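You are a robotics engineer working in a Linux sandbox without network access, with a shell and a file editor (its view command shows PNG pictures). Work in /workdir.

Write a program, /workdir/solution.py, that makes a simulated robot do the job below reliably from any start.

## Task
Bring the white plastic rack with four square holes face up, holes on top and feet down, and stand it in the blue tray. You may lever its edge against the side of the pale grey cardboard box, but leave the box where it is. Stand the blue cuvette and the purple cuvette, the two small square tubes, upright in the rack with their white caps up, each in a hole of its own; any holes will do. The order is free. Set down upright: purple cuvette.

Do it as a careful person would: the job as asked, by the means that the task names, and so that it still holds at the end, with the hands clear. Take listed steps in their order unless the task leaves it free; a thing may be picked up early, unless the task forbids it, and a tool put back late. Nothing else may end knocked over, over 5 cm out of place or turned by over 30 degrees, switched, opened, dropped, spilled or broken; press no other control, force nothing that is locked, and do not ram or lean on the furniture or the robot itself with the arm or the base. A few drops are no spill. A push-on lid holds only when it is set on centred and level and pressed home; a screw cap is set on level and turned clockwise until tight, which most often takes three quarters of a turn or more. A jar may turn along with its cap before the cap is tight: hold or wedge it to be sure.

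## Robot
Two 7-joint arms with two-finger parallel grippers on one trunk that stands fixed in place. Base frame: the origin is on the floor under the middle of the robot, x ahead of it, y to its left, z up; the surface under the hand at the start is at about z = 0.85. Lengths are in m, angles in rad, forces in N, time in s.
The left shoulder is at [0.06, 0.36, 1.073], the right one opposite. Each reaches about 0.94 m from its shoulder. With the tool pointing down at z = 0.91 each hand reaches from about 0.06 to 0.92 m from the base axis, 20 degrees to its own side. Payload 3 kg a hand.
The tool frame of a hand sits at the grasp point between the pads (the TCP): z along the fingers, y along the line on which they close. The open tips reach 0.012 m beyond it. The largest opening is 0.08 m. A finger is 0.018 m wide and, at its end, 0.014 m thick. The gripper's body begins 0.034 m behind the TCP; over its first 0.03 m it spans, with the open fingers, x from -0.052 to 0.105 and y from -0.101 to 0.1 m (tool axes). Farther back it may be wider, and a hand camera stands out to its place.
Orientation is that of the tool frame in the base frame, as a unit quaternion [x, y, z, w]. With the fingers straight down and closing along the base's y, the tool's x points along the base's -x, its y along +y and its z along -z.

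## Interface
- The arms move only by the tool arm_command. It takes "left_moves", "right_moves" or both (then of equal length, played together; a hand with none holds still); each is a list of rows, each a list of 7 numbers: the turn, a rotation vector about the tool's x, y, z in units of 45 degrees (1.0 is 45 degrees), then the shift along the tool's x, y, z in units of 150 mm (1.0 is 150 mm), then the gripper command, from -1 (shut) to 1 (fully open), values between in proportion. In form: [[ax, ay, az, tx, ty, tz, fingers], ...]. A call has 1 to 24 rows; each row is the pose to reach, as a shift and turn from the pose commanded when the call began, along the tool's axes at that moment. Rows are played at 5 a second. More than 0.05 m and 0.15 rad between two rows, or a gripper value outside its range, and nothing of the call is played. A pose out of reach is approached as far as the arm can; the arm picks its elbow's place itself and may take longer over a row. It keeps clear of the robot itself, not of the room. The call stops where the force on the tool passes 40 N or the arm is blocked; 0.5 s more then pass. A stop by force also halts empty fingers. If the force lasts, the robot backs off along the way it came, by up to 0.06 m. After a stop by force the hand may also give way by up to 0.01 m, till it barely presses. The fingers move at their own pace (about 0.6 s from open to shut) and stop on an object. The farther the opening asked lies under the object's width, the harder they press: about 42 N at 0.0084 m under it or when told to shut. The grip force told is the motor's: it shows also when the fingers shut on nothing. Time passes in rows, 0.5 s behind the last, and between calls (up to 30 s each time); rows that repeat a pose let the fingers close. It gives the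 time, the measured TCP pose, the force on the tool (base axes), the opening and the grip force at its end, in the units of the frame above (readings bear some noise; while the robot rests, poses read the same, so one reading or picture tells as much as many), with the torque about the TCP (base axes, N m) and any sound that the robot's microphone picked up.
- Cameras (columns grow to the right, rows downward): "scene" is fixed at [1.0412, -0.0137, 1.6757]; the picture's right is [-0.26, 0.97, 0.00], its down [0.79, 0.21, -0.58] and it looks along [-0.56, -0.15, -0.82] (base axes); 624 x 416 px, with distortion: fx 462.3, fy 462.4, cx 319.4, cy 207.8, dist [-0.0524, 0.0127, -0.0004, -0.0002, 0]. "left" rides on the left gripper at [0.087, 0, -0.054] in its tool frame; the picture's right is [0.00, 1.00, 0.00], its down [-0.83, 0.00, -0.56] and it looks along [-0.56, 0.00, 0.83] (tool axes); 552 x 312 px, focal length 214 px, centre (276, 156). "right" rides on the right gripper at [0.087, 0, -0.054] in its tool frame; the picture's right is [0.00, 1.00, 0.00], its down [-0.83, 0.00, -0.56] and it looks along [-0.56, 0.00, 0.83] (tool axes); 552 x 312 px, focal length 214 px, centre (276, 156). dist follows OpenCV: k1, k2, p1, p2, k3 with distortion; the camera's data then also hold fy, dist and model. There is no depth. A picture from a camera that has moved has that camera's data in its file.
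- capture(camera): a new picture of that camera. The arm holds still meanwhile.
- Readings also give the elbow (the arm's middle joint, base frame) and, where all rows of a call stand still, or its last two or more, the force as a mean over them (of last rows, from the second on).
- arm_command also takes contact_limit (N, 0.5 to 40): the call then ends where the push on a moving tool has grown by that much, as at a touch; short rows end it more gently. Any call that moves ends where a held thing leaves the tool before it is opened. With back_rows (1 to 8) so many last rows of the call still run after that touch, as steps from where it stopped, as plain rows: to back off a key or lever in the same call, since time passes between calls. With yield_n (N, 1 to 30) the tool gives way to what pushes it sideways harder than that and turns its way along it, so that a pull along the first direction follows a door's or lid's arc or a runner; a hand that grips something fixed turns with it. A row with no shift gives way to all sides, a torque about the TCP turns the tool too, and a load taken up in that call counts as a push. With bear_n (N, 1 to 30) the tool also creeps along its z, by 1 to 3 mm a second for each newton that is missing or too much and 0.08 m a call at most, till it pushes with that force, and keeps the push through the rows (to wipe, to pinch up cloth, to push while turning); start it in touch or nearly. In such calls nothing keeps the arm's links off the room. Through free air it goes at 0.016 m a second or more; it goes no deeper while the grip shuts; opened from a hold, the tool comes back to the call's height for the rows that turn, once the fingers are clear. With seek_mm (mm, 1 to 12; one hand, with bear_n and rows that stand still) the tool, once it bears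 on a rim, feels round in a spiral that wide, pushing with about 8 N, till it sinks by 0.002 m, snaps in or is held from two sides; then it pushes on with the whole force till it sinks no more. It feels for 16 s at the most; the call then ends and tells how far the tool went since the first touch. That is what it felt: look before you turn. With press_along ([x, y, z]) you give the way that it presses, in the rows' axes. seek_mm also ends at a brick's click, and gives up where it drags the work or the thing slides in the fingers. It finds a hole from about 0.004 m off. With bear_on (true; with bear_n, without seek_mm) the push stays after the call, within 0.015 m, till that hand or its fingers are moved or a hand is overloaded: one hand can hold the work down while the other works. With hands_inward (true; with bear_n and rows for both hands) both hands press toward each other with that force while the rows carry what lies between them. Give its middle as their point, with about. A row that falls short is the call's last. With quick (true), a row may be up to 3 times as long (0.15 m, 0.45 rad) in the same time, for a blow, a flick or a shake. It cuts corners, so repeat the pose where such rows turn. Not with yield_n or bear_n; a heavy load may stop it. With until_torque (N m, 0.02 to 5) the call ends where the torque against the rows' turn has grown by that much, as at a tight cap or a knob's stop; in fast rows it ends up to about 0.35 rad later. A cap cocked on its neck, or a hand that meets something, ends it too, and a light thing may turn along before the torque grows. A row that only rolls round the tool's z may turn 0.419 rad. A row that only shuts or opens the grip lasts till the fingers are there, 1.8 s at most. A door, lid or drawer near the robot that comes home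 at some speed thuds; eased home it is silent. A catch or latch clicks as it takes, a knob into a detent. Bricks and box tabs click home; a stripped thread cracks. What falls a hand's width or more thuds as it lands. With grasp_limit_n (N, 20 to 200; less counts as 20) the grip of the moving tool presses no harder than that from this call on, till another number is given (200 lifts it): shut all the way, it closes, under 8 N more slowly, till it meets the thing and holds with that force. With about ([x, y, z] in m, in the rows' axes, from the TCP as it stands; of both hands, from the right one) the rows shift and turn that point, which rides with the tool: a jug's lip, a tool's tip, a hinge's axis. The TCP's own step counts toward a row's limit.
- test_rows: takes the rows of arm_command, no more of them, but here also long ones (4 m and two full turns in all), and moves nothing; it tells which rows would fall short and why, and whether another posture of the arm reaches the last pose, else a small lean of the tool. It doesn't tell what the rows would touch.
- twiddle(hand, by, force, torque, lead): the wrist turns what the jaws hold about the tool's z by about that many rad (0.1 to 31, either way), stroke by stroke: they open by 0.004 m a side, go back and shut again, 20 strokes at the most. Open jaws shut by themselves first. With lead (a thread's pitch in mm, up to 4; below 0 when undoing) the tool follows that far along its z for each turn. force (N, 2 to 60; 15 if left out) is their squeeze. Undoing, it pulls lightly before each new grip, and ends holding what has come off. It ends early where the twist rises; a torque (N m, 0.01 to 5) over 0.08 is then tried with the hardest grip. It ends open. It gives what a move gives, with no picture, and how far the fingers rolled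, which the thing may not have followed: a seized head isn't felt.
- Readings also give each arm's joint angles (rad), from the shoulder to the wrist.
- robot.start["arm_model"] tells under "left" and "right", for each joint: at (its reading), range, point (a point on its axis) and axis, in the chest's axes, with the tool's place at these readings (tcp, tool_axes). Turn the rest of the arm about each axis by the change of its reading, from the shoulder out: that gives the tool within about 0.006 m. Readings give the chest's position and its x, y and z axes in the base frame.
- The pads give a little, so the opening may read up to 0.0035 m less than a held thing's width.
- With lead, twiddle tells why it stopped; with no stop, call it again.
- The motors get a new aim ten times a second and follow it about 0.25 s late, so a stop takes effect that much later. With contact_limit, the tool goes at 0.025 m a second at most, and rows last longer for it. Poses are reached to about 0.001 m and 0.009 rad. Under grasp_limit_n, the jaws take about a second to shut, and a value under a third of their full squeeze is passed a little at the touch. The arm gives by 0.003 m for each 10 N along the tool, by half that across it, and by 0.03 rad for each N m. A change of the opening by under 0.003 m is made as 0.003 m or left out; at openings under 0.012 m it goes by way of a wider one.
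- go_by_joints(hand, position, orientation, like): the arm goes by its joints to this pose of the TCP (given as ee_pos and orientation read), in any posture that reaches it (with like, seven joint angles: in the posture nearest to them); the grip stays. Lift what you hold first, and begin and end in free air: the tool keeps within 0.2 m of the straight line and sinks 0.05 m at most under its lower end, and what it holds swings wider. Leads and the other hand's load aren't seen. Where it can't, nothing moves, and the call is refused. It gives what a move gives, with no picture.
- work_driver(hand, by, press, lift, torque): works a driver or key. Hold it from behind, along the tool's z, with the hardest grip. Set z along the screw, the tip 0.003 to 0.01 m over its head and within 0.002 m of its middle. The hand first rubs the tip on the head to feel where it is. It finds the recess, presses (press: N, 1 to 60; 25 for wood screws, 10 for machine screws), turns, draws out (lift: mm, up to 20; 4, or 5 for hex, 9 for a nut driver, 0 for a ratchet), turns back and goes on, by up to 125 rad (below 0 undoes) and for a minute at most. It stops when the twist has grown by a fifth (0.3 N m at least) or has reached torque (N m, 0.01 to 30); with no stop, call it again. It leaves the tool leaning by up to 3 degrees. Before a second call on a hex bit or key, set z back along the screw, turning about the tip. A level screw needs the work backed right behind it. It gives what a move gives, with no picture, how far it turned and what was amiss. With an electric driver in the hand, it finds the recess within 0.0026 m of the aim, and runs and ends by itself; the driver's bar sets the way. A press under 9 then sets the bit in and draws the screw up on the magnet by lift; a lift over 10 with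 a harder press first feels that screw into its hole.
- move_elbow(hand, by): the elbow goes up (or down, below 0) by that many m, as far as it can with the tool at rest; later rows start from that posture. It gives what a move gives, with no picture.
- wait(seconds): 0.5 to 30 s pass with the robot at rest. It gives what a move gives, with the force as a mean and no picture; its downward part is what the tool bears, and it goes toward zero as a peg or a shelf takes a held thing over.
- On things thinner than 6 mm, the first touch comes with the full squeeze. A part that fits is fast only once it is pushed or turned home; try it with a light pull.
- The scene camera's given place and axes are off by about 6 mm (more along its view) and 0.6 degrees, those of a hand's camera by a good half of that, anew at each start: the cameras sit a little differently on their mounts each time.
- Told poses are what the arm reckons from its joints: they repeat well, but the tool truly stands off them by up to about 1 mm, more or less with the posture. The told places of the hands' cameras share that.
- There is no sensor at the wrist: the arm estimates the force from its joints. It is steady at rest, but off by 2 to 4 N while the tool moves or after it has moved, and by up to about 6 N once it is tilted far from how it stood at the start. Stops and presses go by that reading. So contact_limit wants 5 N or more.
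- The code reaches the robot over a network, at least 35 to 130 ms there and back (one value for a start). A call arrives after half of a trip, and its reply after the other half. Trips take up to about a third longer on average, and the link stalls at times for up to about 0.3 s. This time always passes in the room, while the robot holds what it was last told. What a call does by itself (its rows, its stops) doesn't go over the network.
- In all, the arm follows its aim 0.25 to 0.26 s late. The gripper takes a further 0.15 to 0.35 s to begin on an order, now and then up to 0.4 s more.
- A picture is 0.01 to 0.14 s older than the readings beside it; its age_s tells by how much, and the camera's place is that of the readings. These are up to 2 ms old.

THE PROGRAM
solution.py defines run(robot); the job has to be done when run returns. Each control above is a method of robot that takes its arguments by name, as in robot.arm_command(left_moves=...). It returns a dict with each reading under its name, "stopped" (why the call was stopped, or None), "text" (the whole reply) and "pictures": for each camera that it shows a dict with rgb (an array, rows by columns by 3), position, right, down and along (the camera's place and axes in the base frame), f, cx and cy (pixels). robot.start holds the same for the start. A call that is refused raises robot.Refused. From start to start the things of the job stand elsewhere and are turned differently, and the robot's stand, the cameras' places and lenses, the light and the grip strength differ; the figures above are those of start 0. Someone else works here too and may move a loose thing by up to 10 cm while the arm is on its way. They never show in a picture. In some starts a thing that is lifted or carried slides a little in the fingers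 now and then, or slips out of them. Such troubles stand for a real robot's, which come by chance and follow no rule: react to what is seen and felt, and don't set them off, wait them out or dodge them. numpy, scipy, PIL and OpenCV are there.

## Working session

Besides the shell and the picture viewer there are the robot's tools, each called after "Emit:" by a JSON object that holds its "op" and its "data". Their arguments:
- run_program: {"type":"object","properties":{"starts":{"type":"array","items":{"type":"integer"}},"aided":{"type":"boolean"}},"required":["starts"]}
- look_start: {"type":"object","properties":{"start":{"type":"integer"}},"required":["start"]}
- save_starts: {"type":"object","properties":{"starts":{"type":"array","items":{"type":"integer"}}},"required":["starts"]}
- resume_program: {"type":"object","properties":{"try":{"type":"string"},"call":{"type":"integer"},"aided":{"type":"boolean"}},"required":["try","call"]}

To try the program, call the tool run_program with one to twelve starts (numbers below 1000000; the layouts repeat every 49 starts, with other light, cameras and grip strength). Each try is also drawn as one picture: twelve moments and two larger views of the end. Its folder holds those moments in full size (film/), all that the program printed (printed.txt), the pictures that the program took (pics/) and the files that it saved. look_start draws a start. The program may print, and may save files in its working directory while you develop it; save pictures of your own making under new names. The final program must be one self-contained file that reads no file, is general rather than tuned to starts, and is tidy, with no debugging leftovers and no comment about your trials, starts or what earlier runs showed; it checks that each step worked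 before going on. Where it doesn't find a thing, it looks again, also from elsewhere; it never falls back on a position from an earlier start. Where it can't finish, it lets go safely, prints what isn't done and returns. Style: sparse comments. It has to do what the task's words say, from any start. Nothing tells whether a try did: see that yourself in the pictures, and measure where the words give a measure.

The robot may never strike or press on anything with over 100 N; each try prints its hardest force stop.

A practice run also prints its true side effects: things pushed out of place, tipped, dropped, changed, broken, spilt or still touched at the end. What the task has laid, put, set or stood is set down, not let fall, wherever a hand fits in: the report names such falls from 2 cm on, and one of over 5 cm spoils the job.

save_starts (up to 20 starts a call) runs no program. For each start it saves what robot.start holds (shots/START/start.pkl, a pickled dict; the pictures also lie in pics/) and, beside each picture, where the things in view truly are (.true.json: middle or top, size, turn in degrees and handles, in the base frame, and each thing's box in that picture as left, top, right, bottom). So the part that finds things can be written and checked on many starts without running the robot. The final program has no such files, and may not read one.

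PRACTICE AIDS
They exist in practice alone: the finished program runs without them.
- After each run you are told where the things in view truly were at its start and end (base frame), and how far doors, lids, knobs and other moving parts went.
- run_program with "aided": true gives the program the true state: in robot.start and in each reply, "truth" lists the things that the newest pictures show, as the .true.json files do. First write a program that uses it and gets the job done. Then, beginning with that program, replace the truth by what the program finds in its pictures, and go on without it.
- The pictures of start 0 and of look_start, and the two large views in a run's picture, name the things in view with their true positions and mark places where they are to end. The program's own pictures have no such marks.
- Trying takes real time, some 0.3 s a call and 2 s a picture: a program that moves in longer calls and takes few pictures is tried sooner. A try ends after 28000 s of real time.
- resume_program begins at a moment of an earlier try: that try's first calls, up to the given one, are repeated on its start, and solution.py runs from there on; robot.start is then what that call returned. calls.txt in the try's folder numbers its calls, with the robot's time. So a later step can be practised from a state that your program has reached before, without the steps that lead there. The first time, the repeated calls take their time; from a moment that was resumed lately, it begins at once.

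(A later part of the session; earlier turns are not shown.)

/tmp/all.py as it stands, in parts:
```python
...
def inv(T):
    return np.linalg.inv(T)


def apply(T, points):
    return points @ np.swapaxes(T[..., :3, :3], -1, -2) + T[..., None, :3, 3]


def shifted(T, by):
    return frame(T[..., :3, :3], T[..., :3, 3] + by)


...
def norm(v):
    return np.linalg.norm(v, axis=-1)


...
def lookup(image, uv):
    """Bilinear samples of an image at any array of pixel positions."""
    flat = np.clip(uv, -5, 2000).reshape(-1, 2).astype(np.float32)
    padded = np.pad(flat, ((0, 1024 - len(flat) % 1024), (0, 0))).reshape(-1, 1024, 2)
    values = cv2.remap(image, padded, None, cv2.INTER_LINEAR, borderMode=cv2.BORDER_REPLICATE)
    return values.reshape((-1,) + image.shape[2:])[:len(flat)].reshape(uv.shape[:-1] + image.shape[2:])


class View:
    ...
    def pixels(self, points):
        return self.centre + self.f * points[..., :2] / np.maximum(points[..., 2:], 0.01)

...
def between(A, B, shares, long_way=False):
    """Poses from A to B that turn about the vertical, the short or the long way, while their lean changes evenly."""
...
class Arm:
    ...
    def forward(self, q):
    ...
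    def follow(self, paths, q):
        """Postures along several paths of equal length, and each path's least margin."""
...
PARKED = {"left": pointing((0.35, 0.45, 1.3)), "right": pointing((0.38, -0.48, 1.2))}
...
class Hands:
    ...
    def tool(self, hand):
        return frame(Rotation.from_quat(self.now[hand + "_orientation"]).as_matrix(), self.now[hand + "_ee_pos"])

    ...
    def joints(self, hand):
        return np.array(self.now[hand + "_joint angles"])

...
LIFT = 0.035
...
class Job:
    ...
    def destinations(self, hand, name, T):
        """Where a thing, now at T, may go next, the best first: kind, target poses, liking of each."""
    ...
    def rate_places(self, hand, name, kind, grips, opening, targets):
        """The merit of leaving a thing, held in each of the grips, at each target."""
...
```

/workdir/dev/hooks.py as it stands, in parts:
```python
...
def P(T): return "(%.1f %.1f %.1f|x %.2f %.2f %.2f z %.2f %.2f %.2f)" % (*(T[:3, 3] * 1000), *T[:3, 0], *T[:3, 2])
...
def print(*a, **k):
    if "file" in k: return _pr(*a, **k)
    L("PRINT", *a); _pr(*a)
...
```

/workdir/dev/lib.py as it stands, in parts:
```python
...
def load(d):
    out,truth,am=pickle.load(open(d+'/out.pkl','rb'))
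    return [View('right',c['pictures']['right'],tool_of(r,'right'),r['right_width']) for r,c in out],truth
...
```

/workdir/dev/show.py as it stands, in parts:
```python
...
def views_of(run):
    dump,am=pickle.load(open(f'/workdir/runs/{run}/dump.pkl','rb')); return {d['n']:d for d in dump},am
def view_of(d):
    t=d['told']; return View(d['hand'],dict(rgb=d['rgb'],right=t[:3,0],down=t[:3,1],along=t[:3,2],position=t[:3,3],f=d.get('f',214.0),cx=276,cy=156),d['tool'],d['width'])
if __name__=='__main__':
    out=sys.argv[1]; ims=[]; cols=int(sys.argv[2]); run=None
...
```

View /tmp/a.png

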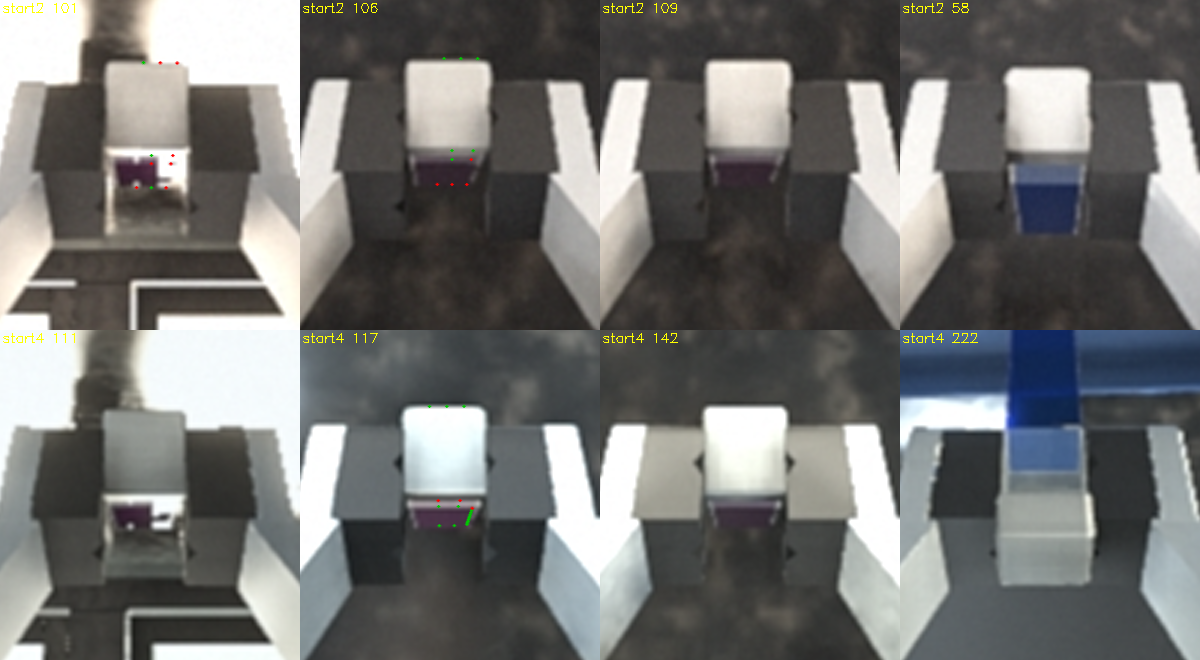

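```bash
cd /workdir; for s in 1 3 5; do echo == $s; grep -B7 -A3 "PRINT Setback" runs/008_start$s/log.txt | grep -v "refit box\|refit tray" | cut -c1-200; done; echo == 6;  grep -v refit runs/008_start6/log.txt | sed -n 8,24p | cut -c1-220
```

```text
== 1
  56.2 c046 plan_pick right blue at (509.4 -124.2 856.5|x -0.01 1.00 0.00 z 1.00 0.01 0.00) tool (509.3 -102.9 865.1|x -0.01 0.97 -0.26 z 0.00 -0.26 -0.97) grip (-18.4 -0.0 13.8|x 0.97 0.00 -0.26 z 0.
  60.1 c048 refit purple d[ 0.5 -0.6  0. ] r[ 0.   0.  -0.7] q0.11/50 ERR[-0.  -0.3  0.3] tilt89 
  60.1 c048 seek purple 1v none 
  60.1 c048 refit blue d[0. 0. 0.] r[0. 0. 0.] q0.00/45 ERR[-33.6  45.8   0.5] tilt89 
  60.1 c048 seek blue 1v (536.1 -175.2 860.3|x -0.48 0.87 0.11 z 0.65 0.28 0.70) q0.54/23 ERR[-6.9 -5.2  4.3] tilt89 
  60.1 c048 PRINT Setback: the blue is not where it was
  60.1 c049   test: right hand would fall short: row 16, 17, 18, 19, 20, 21, 22, 23, 24 (row 16: joint 2, 7 at its end (1 is at the shoulder); short by 0.009 m and 2.67 rad; anothe
  60.1 c049 way_to NONE (470.0 -170.0 1200.0|x -1.00 0.00 0.00 z 0.00 0.00 -1.00) q[-0.4  0.4  1.1  2.2 -0.7  1.1 -3.6] 
  60.1 c050   test: right hand would fall short: row 13, 14, 15, 16, 17, 18, 19, 20, 21, 22, 23, 24 (row 13: joint 7 at its end (1 is at the shoulder); short by 0.009 m and 2.775 r
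--
 130.3 c116    arm_command right {'contact_limit': 6} z0.9056 w0.0122 25.5 [0.9, 0.3, -0.6] []
 133.9 c116 lower -3.0 
 137.2 c119 refit rack d[-0.3  0.2 -0.3] r[0.  0.1 0. ] q0.91/100 ERR[ 0.4 -0.6 -0.4] tilt0 
 137.2 c119 refit blue d[ 1.  -0.1 -2.7] r[-1.2 -6.6  1.7] q0.50/32 ERR[ 2.1 -0.8  0.3] tilt0 
 137.2 c119 seek blue 1v (601.8 7.1 863.4|x -0.67 0.12 0.73 z 0.71 -0.18 0.68) q0.34/22 ERR[ -5.2   1.1 -19.6] tilt0 
 137.2 c119 PRINT Setback: the blue is not where it was
 146.9 c128 seek blue 3v (606.0 6.3 883.9|x -0.00 0.00 1.00 z -0.97 0.24 -0.01) q0.67/112 ERR[-1.   0.3  0.9] tilt0 
 146.9 c128 identify missing [] box:0.99 tray:0.92 purple:0.86 rack:0.97 blue:0.67 undone ['purple'] 
 146.9 c129 plan_pick right purple at (529.6 -243.2 856.4|x -0.01 1.00 0.00 z -0.00 -0.00 1.00) tool (529.3 -221.0 865.9|x -0.01 0.91 -0.42 z 0.01 -0.42 -0.91) grip (-16.0 -0.0 18.0|x 0.91 0.00 -0.42 
== 3
 109.5 c088 refit rack d[-0.  -0.1 -0.2] r[-0.1 -0.1  0. ] q0.93/73 ERR[ 0.5 -0.8 -1. ] tilt0 
 112.1 c092    arm_command right {'contact_limit': 6} z0.9058 w0.0123 25.1 [-0.7, -0.3, 2.1] []
 115.7 c092 lower -2.4 
 119.1 c095 refit rack d[-0.   0.2 -0. ] r[-0.  0.  0.] q0.85/78 ERR[ 0.5 -0.6 -1. ] tilt0 
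 119.1 c095 refit blue d[-0.5 -0.   0.9] r[-2.1 -0.3  0. ] q0.44/36 ERR[-1.9 -1.   2.4] tilt0 
 119.1 c095 seek blue 1v (471.2 2.0 877.9|x 0.71 0.56 0.42 z 0.30 -0.79 0.54) q0.41/50 ERR[-32.8 -12.   -5.1] tilt0 
 119.1 c095 PRINT Setback: the blue is not where it was
 133.3 c105 seek blue 3v (508.0 80.5 857.4|x -0.98 0.17 -0.12 z -0.19 -0.49 0.85) q0.56/123 ERR[  4.   66.5 -25.6] tilt0 
 133.3 c105 identify missing [] box:0.99 tray:0.98 purple:0.82 rack:0.98 blue:0.66 undone ['purple'] 
 133.3 c108 plan_pick right purple at (530.6 -245.2 856.4|x -0.02 1.00 0.00 z 0.00 -0.00 1.00) tool (530.3 -223.1 865.9|x -0.01 0.91 -0.42 z 0.01 -0.42 -0.91) grip (-16.0 0.0 18.0|x 0.91 -0.00 -0.42 z
== 5
  44.8 c036 refit blue d[ 0.2 -0.1 -0. ] r[ 0.   0.  -0.1] q0.83/33 ERR[ 0.7 -0.4  0.4] tilt89 
  47.5 c040 in_hand rack (-7.1 -0.5 19.8|x -0.96 0.01 -0.29 z 0.29 0.00 -0.96) d[ 0.1  0.3 -0.5] r[-0.1  1.9  0.3] q0.59/93 ERR[34.6 -6.4 -2. ] tilt2 
  49.3 c043    arm_command right {'contact_limit': 6} z0.8881 w0.0313 28.9 [0.4, 0.2, 2.9] ["stopped in row 5 (right hand): the force on the tool changed by as much as was asked; the commanded pose no
  50.8 c043 lower 3.0 
  54.2 c046 refit rack d[ 0.7 -1.1  0.1] r[ 0.   0.  -0.8] q0.43/128 ERR[35.  -6.8 -5.9] tilt5 
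  54.2 c046 seek rack 1v (589.0 20.1 869.9|x -0.98 0.17 0.09 z 0.09 -0.03 1.00) q0.92/106 ERR[ 0.  -0.9 -0.1] tilt5 
  54.2 c046 PRINT Setback: the rack is not where it was
  64.6 c055 seek rack 3v (589.1 20.4 869.6|x 0.98 -0.17 -0.08 z 0.08 -0.01 1.00) q0.97/403 ERR[ 0.1 -0.6 -0.4] tilt5 [1.7s]
  64.6 c055 identify missing [] box:0.99 tray:0.80 purple:0.91 blue:0.89 rack:0.97 undone ['rack', 'purple', 'blue'] [1.8s]
  64.6 c056 plan_pick right rack at (589.1 20.4 869.6|x 0.98 -0.17 -0.08 z 0.08 -0.01 1.00) tool (589.5 20.4 874.5|x -0.98 0.17 0.08 z -0.08 0.01 -1.00) grip (-0.0 0.0 5.0|x -1.00 -0.00 0.00 z -0.00 0
== 6
  28.6 c022 plan_pick right rack at (698.5 -199.5 923.5|x 0.42 -0.00 0.91 z -0.91 0.00 0.42) tool (694.7 -199.5 926.7|x 0.64 -0.00 0.77 z 0.77 -0.00 -0.64) grip (0.0 0.0 5.0|x 0.97 0.00 -0.26 z -0.26 0.00 -0.97) open 0.0
  36.6 c027    arm_command right {'contact_limit': 9} z0.9269 w0.0499 0.0 [0.5, 1.2, 0.0] []
  41.8 c031    arm_command right {'grasp_limit_n': 40} z0.9259 w0.0319 39.3 [0.8, 0.5, -0.2] []
  45.1 c033 in_hand rack (0.1 -0.5 4.3|x 0.97 0.00 -0.26 z -0.26 0.00 -0.97) d[ 0.  -0.5  0.1] r[0.1 0.  0.2] q0.66/95 ERR[ 0.4 -0.1  0.1] tilt65 
  45.1 c034 plan_place right air (550.6 -280.0 1070.0|x 0.00 0.00 1.00 z 0.00 1.00 0.00) tool (550.2 -275.8 1071.0|x 0.00 -0.26 0.97 z -0.00 -0.97 -0.26) top 1.071 
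  50.5 c036 in_hand rack (-1.2 -0.6 3.9|x 0.97 0.00 -0.25 z -0.25 0.00 -0.97) d[-1.3 -0.2 -0.4] r[-0.  -0.4 -0.1] q0.73/95 ERR[ 1.1 -0.2 -0.5] tilt90 
  50.5 c036 plan_pick left rack at (550.1 -279.2 1069.5|x 0.00 -0.01 1.00 z -0.00 1.00 0.01) NONE 
  50.5 c036 PRINT Setback: the left hand cannot take the rack
  50.5 c037 plan_place right air (550.6 -280.0 1070.0|x 0.00 0.00 1.00 z 0.00 1.00 0.00) tool (550.0 -276.5 1072.1|x 0.00 -0.25 0.97 z -0.00 -0.97 -0.25) top 1.072 
  51.8 c039 in_hand rack (-1.5 -0.1 4.3|x 0.97 0.00 -0.25 z -0.25 0.00 -0.97) d[-0.4  0.5  0.4] r[ 0.1 -0.1  0.1] q0.75/96 ERR[ 0.1  0.  -0.9] tilt90 
  51.8 c039 plan_pick left rack at (551.1 -281.0 1070.1|x 0.00 0.00 1.00 z -0.00 1.00 -0.00) NONE 
  51.8 c039 PRINT Setback: the left hand cannot take the rack
  51.8 c040 plan_place right air (550.6 -280.0 1070.0|x 0.00 0.00 1.00 z 0.00 1.00 0.00) tool (550.5 -276.3 1072.5|x 0.00 -0.25 0.97 z -0.00 -0.97 -0.25) top 1.073 
  53.0 c042 in_hand rack (-1.6 -0.6 4.1|x 0.97 0.00 -0.25 z -0.25 0.00 -0.97) d[-0.  -0.5 -0.2] r[-0.1  0.1  0. ] q0.75/95 ERR[ 0.9 -0.4 -1.2] tilt90 
  53.0 c042 plan_pick left rack at (550.9 -279.4 1069.8|x 0.00 0.00 1.00 z -0.00 1.00 -0.00) NONE 
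  53.0 c042 PRINT Setback: the left hand cannot take the rack
  53.0 c043 plan_place right air (550.6 -280.0 1070.0|x 0.00 0.00 1.00 z 0.00 1.00 0.00) tool (550.0 -276.4 1072.5|x 0.00 -0.25 0.97 z -0.00 -0.97 -0.25) top 1.073 
```

```bash
cd /workdir; cat > dev/t_col.py <<'E'
exec(open('/workdir/dev/show.py').read().split("if __name__")[0])
import matplotlib; matplotlib.use('Agg'); import matplotlib.pyplot as plt
fig,ax=plt.subplots(2,3,figsize=(13,8))
for k,run in enumerate(['007_start0']+[f'008_start{i}' for i in (1,2,3,4,5)]):
    D,_=views_of(run); A={'tube':[], 'seated':[], 'tray':[]}
    for d in D.values():
        v=view_of(d); cam=v.told@d['mount']['right']; P=d['pose']
        rgb=cv2.GaussianBlur(v.rgb,(0,0),0.6); high,low=rgb.max(2),rgb.min(2)
        grey=rgb[(high-low<0.22*high)&(high<235)&(low>25)]; cast=np.median(grey/grey.mean(1,keepdims=True),0); im=(rgb/cast).astype(np.float32)
        tr={t['name']:t for t in (d['truth'] or {}).values()}
        if 'blue' in P and 'blue cuvette' in tr and norm(P['blue'][:3,3]-tr['blue cuvette']['centre'])<0.004:
            up=P['blue'][2,3]>0.88
            pts=apply(P['blue'],np.outer([0.003,0.0,-0.003] if up else [0.002,-0.005,-0.012,-0.02],X)); back=inv(P['rack']) if 'rack' in P else None
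            uv=v.pixels(apply(inv(cam),pts)); ok=lookup(v.free,uv)>0.99
            A['seated' if up else 'tube']+=list(lookup(im,uv)[ok])
        if 'tray' in P:
            pts=apply(P['tray'],np.array([(x,y,-0.004) for x in (-0.095,-0.05,0,0.05,0.095) for y in (-0.055,0.055)]))
            c=apply(inv(cam),pts); uv=v.pixels(c); ok=(lookup(v.free,uv)>0.99)&(c[:,2]>0.03); A['tray']+=list(lookup(im,uv)[ok])
    for n,c in (('tray','c'),('tube','k'),('seated','r')):
        a=np.array(A[n]).reshape(-1,3); ax.flat[k].plot(a[:,2],a[:,1]/a[:,2],c+'.',ms=3)
    ax.flat[k].set_title(run); ax.flat[k].set_ylim(0,1.2)
plt.tight_layout(); plt.savefig('/tmp/a.png',dpi=75)
E
OMP_NUM_THREADS=1 python3 dev/t_col.py
```

```text
Traceback (most recent call last):
  File "/workdir/dev/t_col.py", line 2, in <module>
    import matplotlib; matplotlib.use('Agg'); import matplotlib.pyplot as plt
    ^^^^^^^^^^^^^^^^^
ModuleNotFoundError: No module named 'matplotlib'
```

View /tmp/a.png

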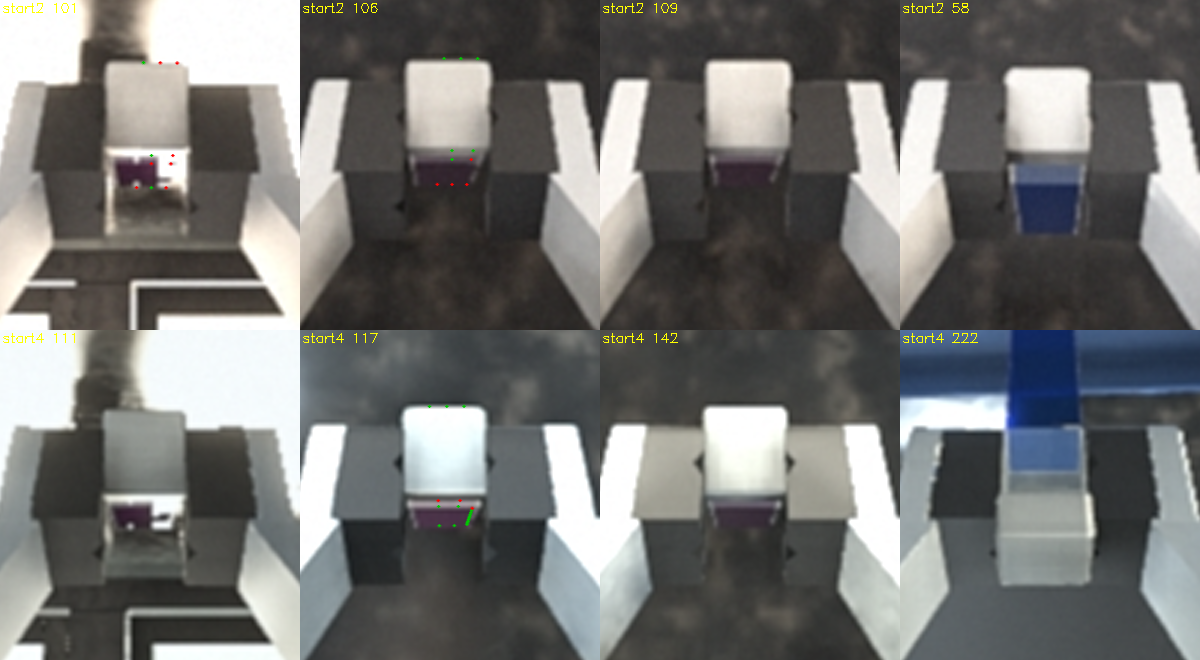

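```bash
cd /workdir; python3 - <<'E'
s=open('dev/t_col.py').read()
s=s.replace("import matplotlib; matplotlib.use('Agg'); import matplotlib.pyplot as plt\nfig,ax=plt.subplots(2,3,figsize=(13,8))\n","np.set_printoptions(precision=2,suppress=True)\n")
s=s[:s.index("        a=np.array(A[n])")]+"""        a=np.array(A[n]).reshape(-1,3)
        if len(a): print(run,n,len(a),'b',np.percentile(a[:,2],[10,50,90]).round(),'g/b',np.percentile(a[:,1]/a[:,2],[5,25,50,75,95]),'r/b',np.percentile(a[:,0]/a[:,2],[5,25,50,75,95]))
"""
open('dev/t_col.py','w').write(s)
E
OMP_NUM_THREADS=1 python3 dev/t_col.py; sed -n 7,24p runs/008_start5/log.txt | cut -c1-230;  python3 dev/show.py /tmp/a.png 2 008_start5 33m 36m 40m 008_start1 119m
```

```text
007_start0 tray 397 b [111. 139. 163.] g/b [0.65 0.66 0.68 0.72 0.92] r/b [0.46 0.48 0.51 0.56 0.91]
007_start0 tube 36 b [ 66.  84. 124.] g/b [0.37 0.4  0.5  0.64 0.79] r/b [0.09 0.12 0.2  0.48 0.69]
007_start0 seated 72 b [113. 144. 227.] g/b [0.5  0.66 0.74 0.9  0.99] r/b [0.33 0.53 0.64 0.85 0.99]
008_start1 tray 288 b [110. 155. 191.] g/b [0.67 0.68 0.7  0.73 0.98] r/b [0.48 0.51 0.53 0.58 0.97]
008_start1 tube 36 b [ 72.  89. 135.] g/b [0.41 0.42 0.45 0.61 0.79] r/b [0.12 0.14 0.15 0.49 0.69]
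008_start1 seated 35 b [106. 159. 211.] g/b [0.41 0.51 0.76 0.8  0.95] r/b [0.13 0.3  0.65 0.71 0.93]
008_start2 tray 248 b [131. 162. 192.] g/b [0.66 0.68 0.73 0.77 0.98] r/b [0.48 0.51 0.59 0.64 0.94]
008_start2 tube 24 b [ 76. 104. 156.] g/b [0.46 0.5  0.6  0.67 0.81] r/b [0.19 0.24 0.38 0.55 0.72]
008_start2 seated 12 b [138. 160. 246.] g/b [0.46 0.67 0.78 0.95 0.98] r/b [0.22 0.55 0.68 0.91 0.95]
008_start3 tray 215 b [119. 147. 170.] g/b [0.67 0.69 0.7  0.72 0.79] r/b [0.48 0.51 0.53 0.57 0.69]
008_start3 tube 44 b [ 74. 113. 226.] g/b [0.33 0.38 0.5  0.69 0.99] r/b [0.07 0.1  0.2  0.56 0.97]
008_start3 seated 18 b [100. 137. 224.] g/b [0.55 0.65 0.72 0.77 0.95] r/b [0.39 0.52 0.6  0.68 0.9 ]
008_start4 tray 309 b [121. 154. 180.] g/b [0.65 0.67 0.69 0.73 0.81] r/b [0.47 0.49 0.52 0.57 0.7 ]
008_start4 tube 20 b [ 77. 128. 170.] g/b [0.46 0.5  0.59 0.62 0.89] r/b [0.15 0.19 0.32 0.44 0.85]
008_start4 seated 39 b [132. 171. 252.] g/b [0.44 0.63 0.76 0.89 0.99] r/b [0.14 0.45 0.67 0.88 0.99]
008_start5 tray 410 b [105. 135. 170.] g/b [0.65 0.66 0.69 0.73 1.02] r/b [0.46 0.49 0.52 0.57 1.01]
008_start5 tube 39 b [ 84. 112. 146.] g/b [0.46 0.53 0.58 0.66 0.88] r/b [0.12 0.21 0.37 0.48 0.82]
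008_start5 seated 60 b [102. 134. 182.] g/b [0.43 0.53 0.67 0.78 0.9 ] r/b [0.11 0.22 0.51 0.68 0.88]
  26.6 c021 calibrate [-2.   2.8  0.7 -0.9  2.5 -4.9] [ 4.4 -0.4 -0.5 -2.4 -5.2  6. ] 
  26.6 c022 plan_pick right rack at (694.3 -192.7 921.9|x 0.47 0.00 0.88 z -0.88 -0.00 0.47) tool (691.0 -192.7 925.6|x -0.74 -0.00 -0.67 z 0.67 0.00 -0.74) grip (0.0 0.0 5.0|x -0.94 -0.00 -0.34 z 0.34 0.00 -0.94) open 0.050 
  29.5 c024 refit box d[ 0.5 -0.3  0.2] r[ 0.1  0.1 -0. ] q0.91/47 ERR[0.6 0.1 0.3] tilt0 
  29.5 c024 refit tray d[1.1 2.3 0.1] r[-0.  -0.   0.2] q0.77/30 ERR[ 0.4  1.6 -0.6] tilt0 
  29.5 c024 refit rack d[ 0.8 -0.3 -0.2] r[ 0.1 -0.   0.2] q0.93/127 ERR[ 1.2 -0.  -0.3] tilt62 
  31.2 c027    arm_command right {'contact_limit': 9} z0.9255 w0.0500 0.0 [0.9, -0.1, 1.5] []
  36.4 c031    arm_command right {'grasp_limit_n': 40} z0.9258 w0.0321 28.4 [1.4, 0.3, 1.4] []
  39.7 c033 in_hand rack (-3.9 -0.6 19.3|x -0.93 0.02 -0.37 z 0.37 0.00 -0.93) d[-4.2 -0.6 14. ] r[ 0.5 -1.4 -0.9] q0.42/88 ERR[14.2  0.3 28.6] tilt61 
  39.7 c034 plan_place right tray (622.3 15.3 864.0|x 0.99 -0.16 0.00 z -0.00 -0.00 1.00) tool (625.7 15.2 918.4|x -0.92 0.17 0.36 z -0.36 0.07 -0.93) top 1.031 
  44.8 c036 in_hand rack (-7.2 -0.9 20.3|x -0.95 0.02 -0.32 z 0.32 0.00 -0.95) d[-3.3 -0.3  1. ] r[0.1 2.6 0.1] q0.62/92 ERR[33.4 -6.5 -1.4] tilt2 
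  44.8 c036 refit tray d[ 1.1  0.1 -0. ] r[-0.  0.  0.] q0.83/63 ERR[ 0.4 -0.7 -0.7] tilt0 
  44.8 c036 refit blue d[ 0.2 -0.1 -0. ] r[ 0.   0.  -0.1] q0.83/33 ERR[ 0.7 -0.4  0.4] tilt89 
  47.5 c040 in_hand rack (-7.1 -0.5 19.8|x -0.96 0.01 -0.29 z 0.29 0.00 -0.96) d[ 0.1  0.3 -0.5] r[-0.1  1.9  0.3] q0.59/93 ERR[34.6 -6.4 -2. ] tilt2 
  49.3 c043    arm_command right {'contact_limit': 6} z0.8881 w0.0313 28.9 [0.4, 0.2, 2.9] ["stopped in row 5 (right hand): the force on the tool changed by as much as was asked; the commanded pose now lies on the row's line, as f
  50.8 c043 lower 3.0 
  54.2 c046 refit tray d[-0.6 -0.   0. ] r[0.  0.  0.1] q0.94/62 ERR[-0.2 -0.7 -0.6] tilt0 
  54.2 c046 refit rack d[ 0.7 -1.1  0.1] r[ 0.   0.  -0.8] q0.43/128 ERR[35.  -6.8 -5.9] tilt5 
  54.2 c046 seek rack 1v (589.0 20.1 869.9|x -0.98 0.17 0.09 z 0.09 -0.03 1.00) q0.92/106 ERR[ 0.  -0.9 -0.1] tilt5 
```

View /tmp/a.png

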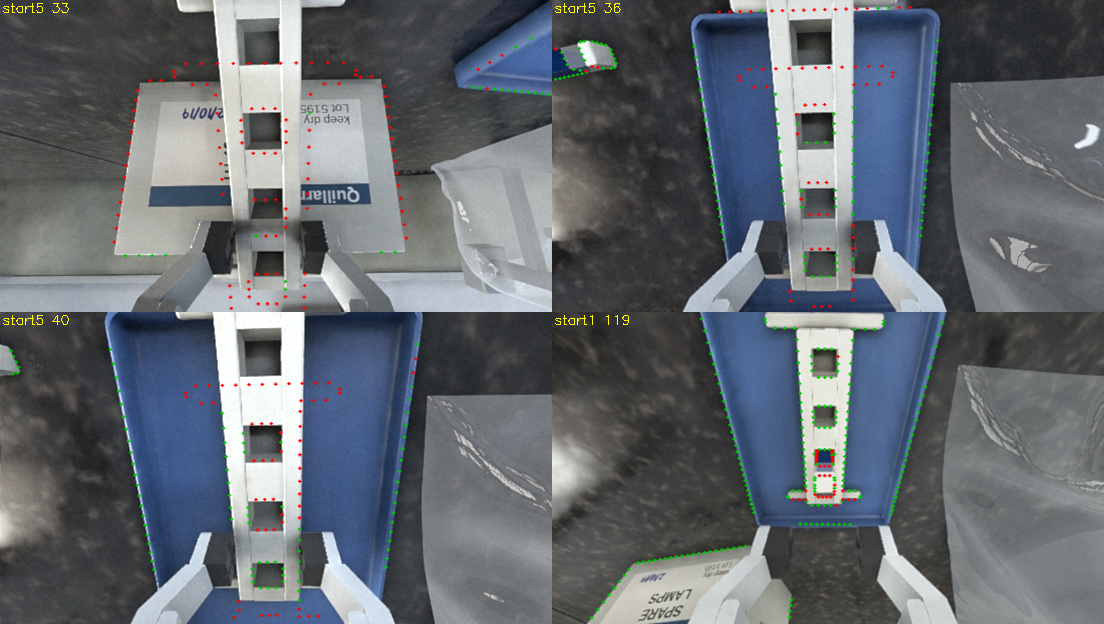

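```bash
cd /workdir; cat > dev/t_p6.py <<'E'
exec(open('/workdir/dev/show.py').read().split("if __name__")[0])
np.set_printoptions(precision=2,suppress=True,linewidth=200)
D,am=views_of('008_start6'); d=D[33]
class R:
    Refused=Exception
    start=pickle.load(open('shots/6/start.pkl','rb'))
    def test_rows(s,**k): return dict(text='ok')
r=R(); j=Job(r); h=j.hands; h.now=dict(h.now)
def setq(hand,q):
    T=h.arms[hand].forward(q[None])[0][0]; h.now[hand+'_joint angles']=q; h.now[hand+'_ee_pos']=T[:3,3]; h.now[hand+'_orientation']=Rotation.from_matrix(T[:3,:3]).as_quat()
for hand in PARKED: setq(hand,d['q'][hand])
h.now['right_width']=0.032; j.scene.pose=d['pose']; h.held=d['held']; j.release['right']=0.05
print(d['q'],h.arms['right'].limits.T)
name,grip=h.held['right']; tool=h.tool('right')
for kind,targets,liking in j.destinations('right',name,tool@grip):
    merits,places=(a[0] for a in j.rate_places('right',name,kind,grip[None],0.05,targets)); print(kind,len(targets),np.isfinite(merits).sum())
    if kind=='tray':
        print(merits)
        for k in np.argsort(-merits)[[0,5]]:
            g=shifted(places[k],LIFT*Z); print(g)
            for lw in (0,1):
                p=between(tool,g,np.linspace(0,1,33),lw); q,m=h.arms['right'].follow(p[None],h.joints('right')); print(m[0]); print(q[0,::4])
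    break
E
OMP_NUM_THREADS=1 python3 dev/t_p6.py
```

```text
{'left': array([ 0.55, -0.87, -0.44,  2.12, -0.35,  1.83,  0.16]), 'right': array([-0.08,  0.35,  0.27,  2.02, -2.05,  0.21, -1.05])} [[-2.86 -1.73 -2.86  0.55 -2.86 -0.58 -3.65]
 [ 2.86  1.73  2.86  3.04  2.86  3.12  2.08]]
tray 18 0
[-inf -inf -inf -inf -inf -inf -inf -inf -inf -inf -inf -inf -inf -inf -inf -inf -inf -inf]
[[-0.94  0.21  0.25  0.75]
 [ 0.21  0.98 -0.04  0.01]
 [-0.26  0.01 -0.97  0.9 ]
 [ 0.    0.    0.    1.  ]]
[ 0.79  0.7   0.61  0.5  -1.    0.56  0.66  0.75  0.6   0.47  0.35  0.26  0.18  0.11  0.04  0.01 -1.   -1.   -1.   -1.   -1.   -1.   -1.   -1.   -1.   -1.   -1.   -1.   -1.   -1.   -1.   -1.   -1.  ]
[[-0.08  0.35  0.27  2.02 -2.05  0.21 -1.05]
 [ 0.04  0.44  0.06  2.   -1.44 -0.16 -1.93]
 [-0.68  0.74  0.98  2.   -0.9   0.28 -3.04]
 [-0.71  1.    1.19  1.81 -0.9   0.69 -3.47]
 [-0.63  1.56  1.64  1.56 -1.42  1.37 -3.65]
 [-0.45  1.63  1.74  1.37 -1.54  1.61 -3.65]
 [-0.32  1.54  1.65  1.26 -1.55  1.63 -3.65]
 [-0.25  1.45  1.52  1.25 -1.56  1.55 -3.65]
 [-0.23  1.35  1.37  1.32 -1.58  1.35 -3.65]]
[0.79 0.87 0.96 1.01 1.04 1.09 1.14 1.2  1.21 1.15 1.08 1.01 0.94 0.87 0.81 0.75 0.7  0.67 0.64 0.63 0.63 0.63 0.65 0.67 0.7  0.72 0.75 0.77 0.79 0.8  0.8  0.79 0.78]
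[[-0.08  0.35  0.27  2.02 -2.05  0.21 -1.05]
 [ 0.05  0.39  0.29  2.   -1.33  0.58 -1.34]
 [ 0.12  0.51  0.35  1.77 -0.97  0.94 -1.27]
 [ 0.18  0.67  0.36  1.49 -0.72  1.21 -1.08]
 [ 0.21  0.8   0.36  1.25 -0.52  1.35 -0.81]
 [ 0.21  0.85  0.35  1.18 -0.36  1.31 -0.46]
 [ 0.22  0.83  0.33  1.25 -0.26  1.13 -0.06]
 [ 0.29  0.8   0.25  1.34 -0.25  0.91  0.39]
 [ 0.46  0.82  0.08  1.33 -0.31  0.81  0.92]]
[[-0.94  0.21  0.25  0.72]
 [ 0.21  0.98 -0.04 -0.02]
 [-0.26  0.01 -0.97  0.9 ]
 [ 0.    0.    0.    1.  ]]
[ 0.79  0.7   0.6   0.5  -1.    0.56  0.66  0.76  0.62  0.49  0.37  0.27  0.19  0.12  0.05  0.02 -1.   -1.   -1.   -1.   -1.   -1.   -1.   -1.   -1.   -1.   -1.   -1.   -1.   -1.   -1.   -1.   -1.  ]
[[-0.08  0.35  0.27  2.02 -2.05  0.21 -1.05]
 [ 0.12  0.44 -0.03  1.98 -1.53 -0.19 -1.81]
 [-0.73  0.75  1.02  2.02 -0.95  0.28 -3.02]
 [-0.76  1.    1.22  1.86 -0.92  0.69 -3.46]
 [-0.7   1.56  1.63  1.64 -1.41  1.36 -3.65]
 [-0.53  1.64  1.74  1.48 -1.54  1.61 -3.65]
 [-0.42  1.55  1.66  1.4  -1.55  1.64 -3.65]
 [-0.37  1.44  1.54  1.42 -1.56  1.55 -3.65]
 [-0.36  1.32  1.38  1.5  -1.58  1.34 -3.65]]
[0.79 0.87 0.95 1.   1.03 1.07 1.11 1.17 1.23 1.19 1.13 1.07 1.01 0.95 0.9  0.85 0.82 0.79 0.78 0.77 0.78 0.79 0.81 0.84 0.87 0.9  0.92 0.95 0.97 0.99 0.99 1.   0.99]
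[[-0.08  0.35  0.27  2.02 -2.05  0.21 -1.05]
 [ 0.04  0.37  0.29  2.01 -1.33  0.57 -1.33]
 [ 0.11  0.49  0.35  1.81 -0.97  0.92 -1.27]
 [ 0.16  0.63  0.36  1.56 -0.72  1.18 -1.08]
 [ 0.17  0.73  0.36  1.37 -0.51  1.3  -0.8 ]
 [ 0.17  0.76  0.35  1.33 -0.35  1.25 -0.46]
 [ 0.18  0.73  0.33  1.42 -0.24  1.06 -0.07]
 [ 0.26  0.7   0.24  1.52 -0.23  0.83  0.38]
 [ 0.44  0.7   0.07  1.54 -0.31  0.72  0.92]]
```

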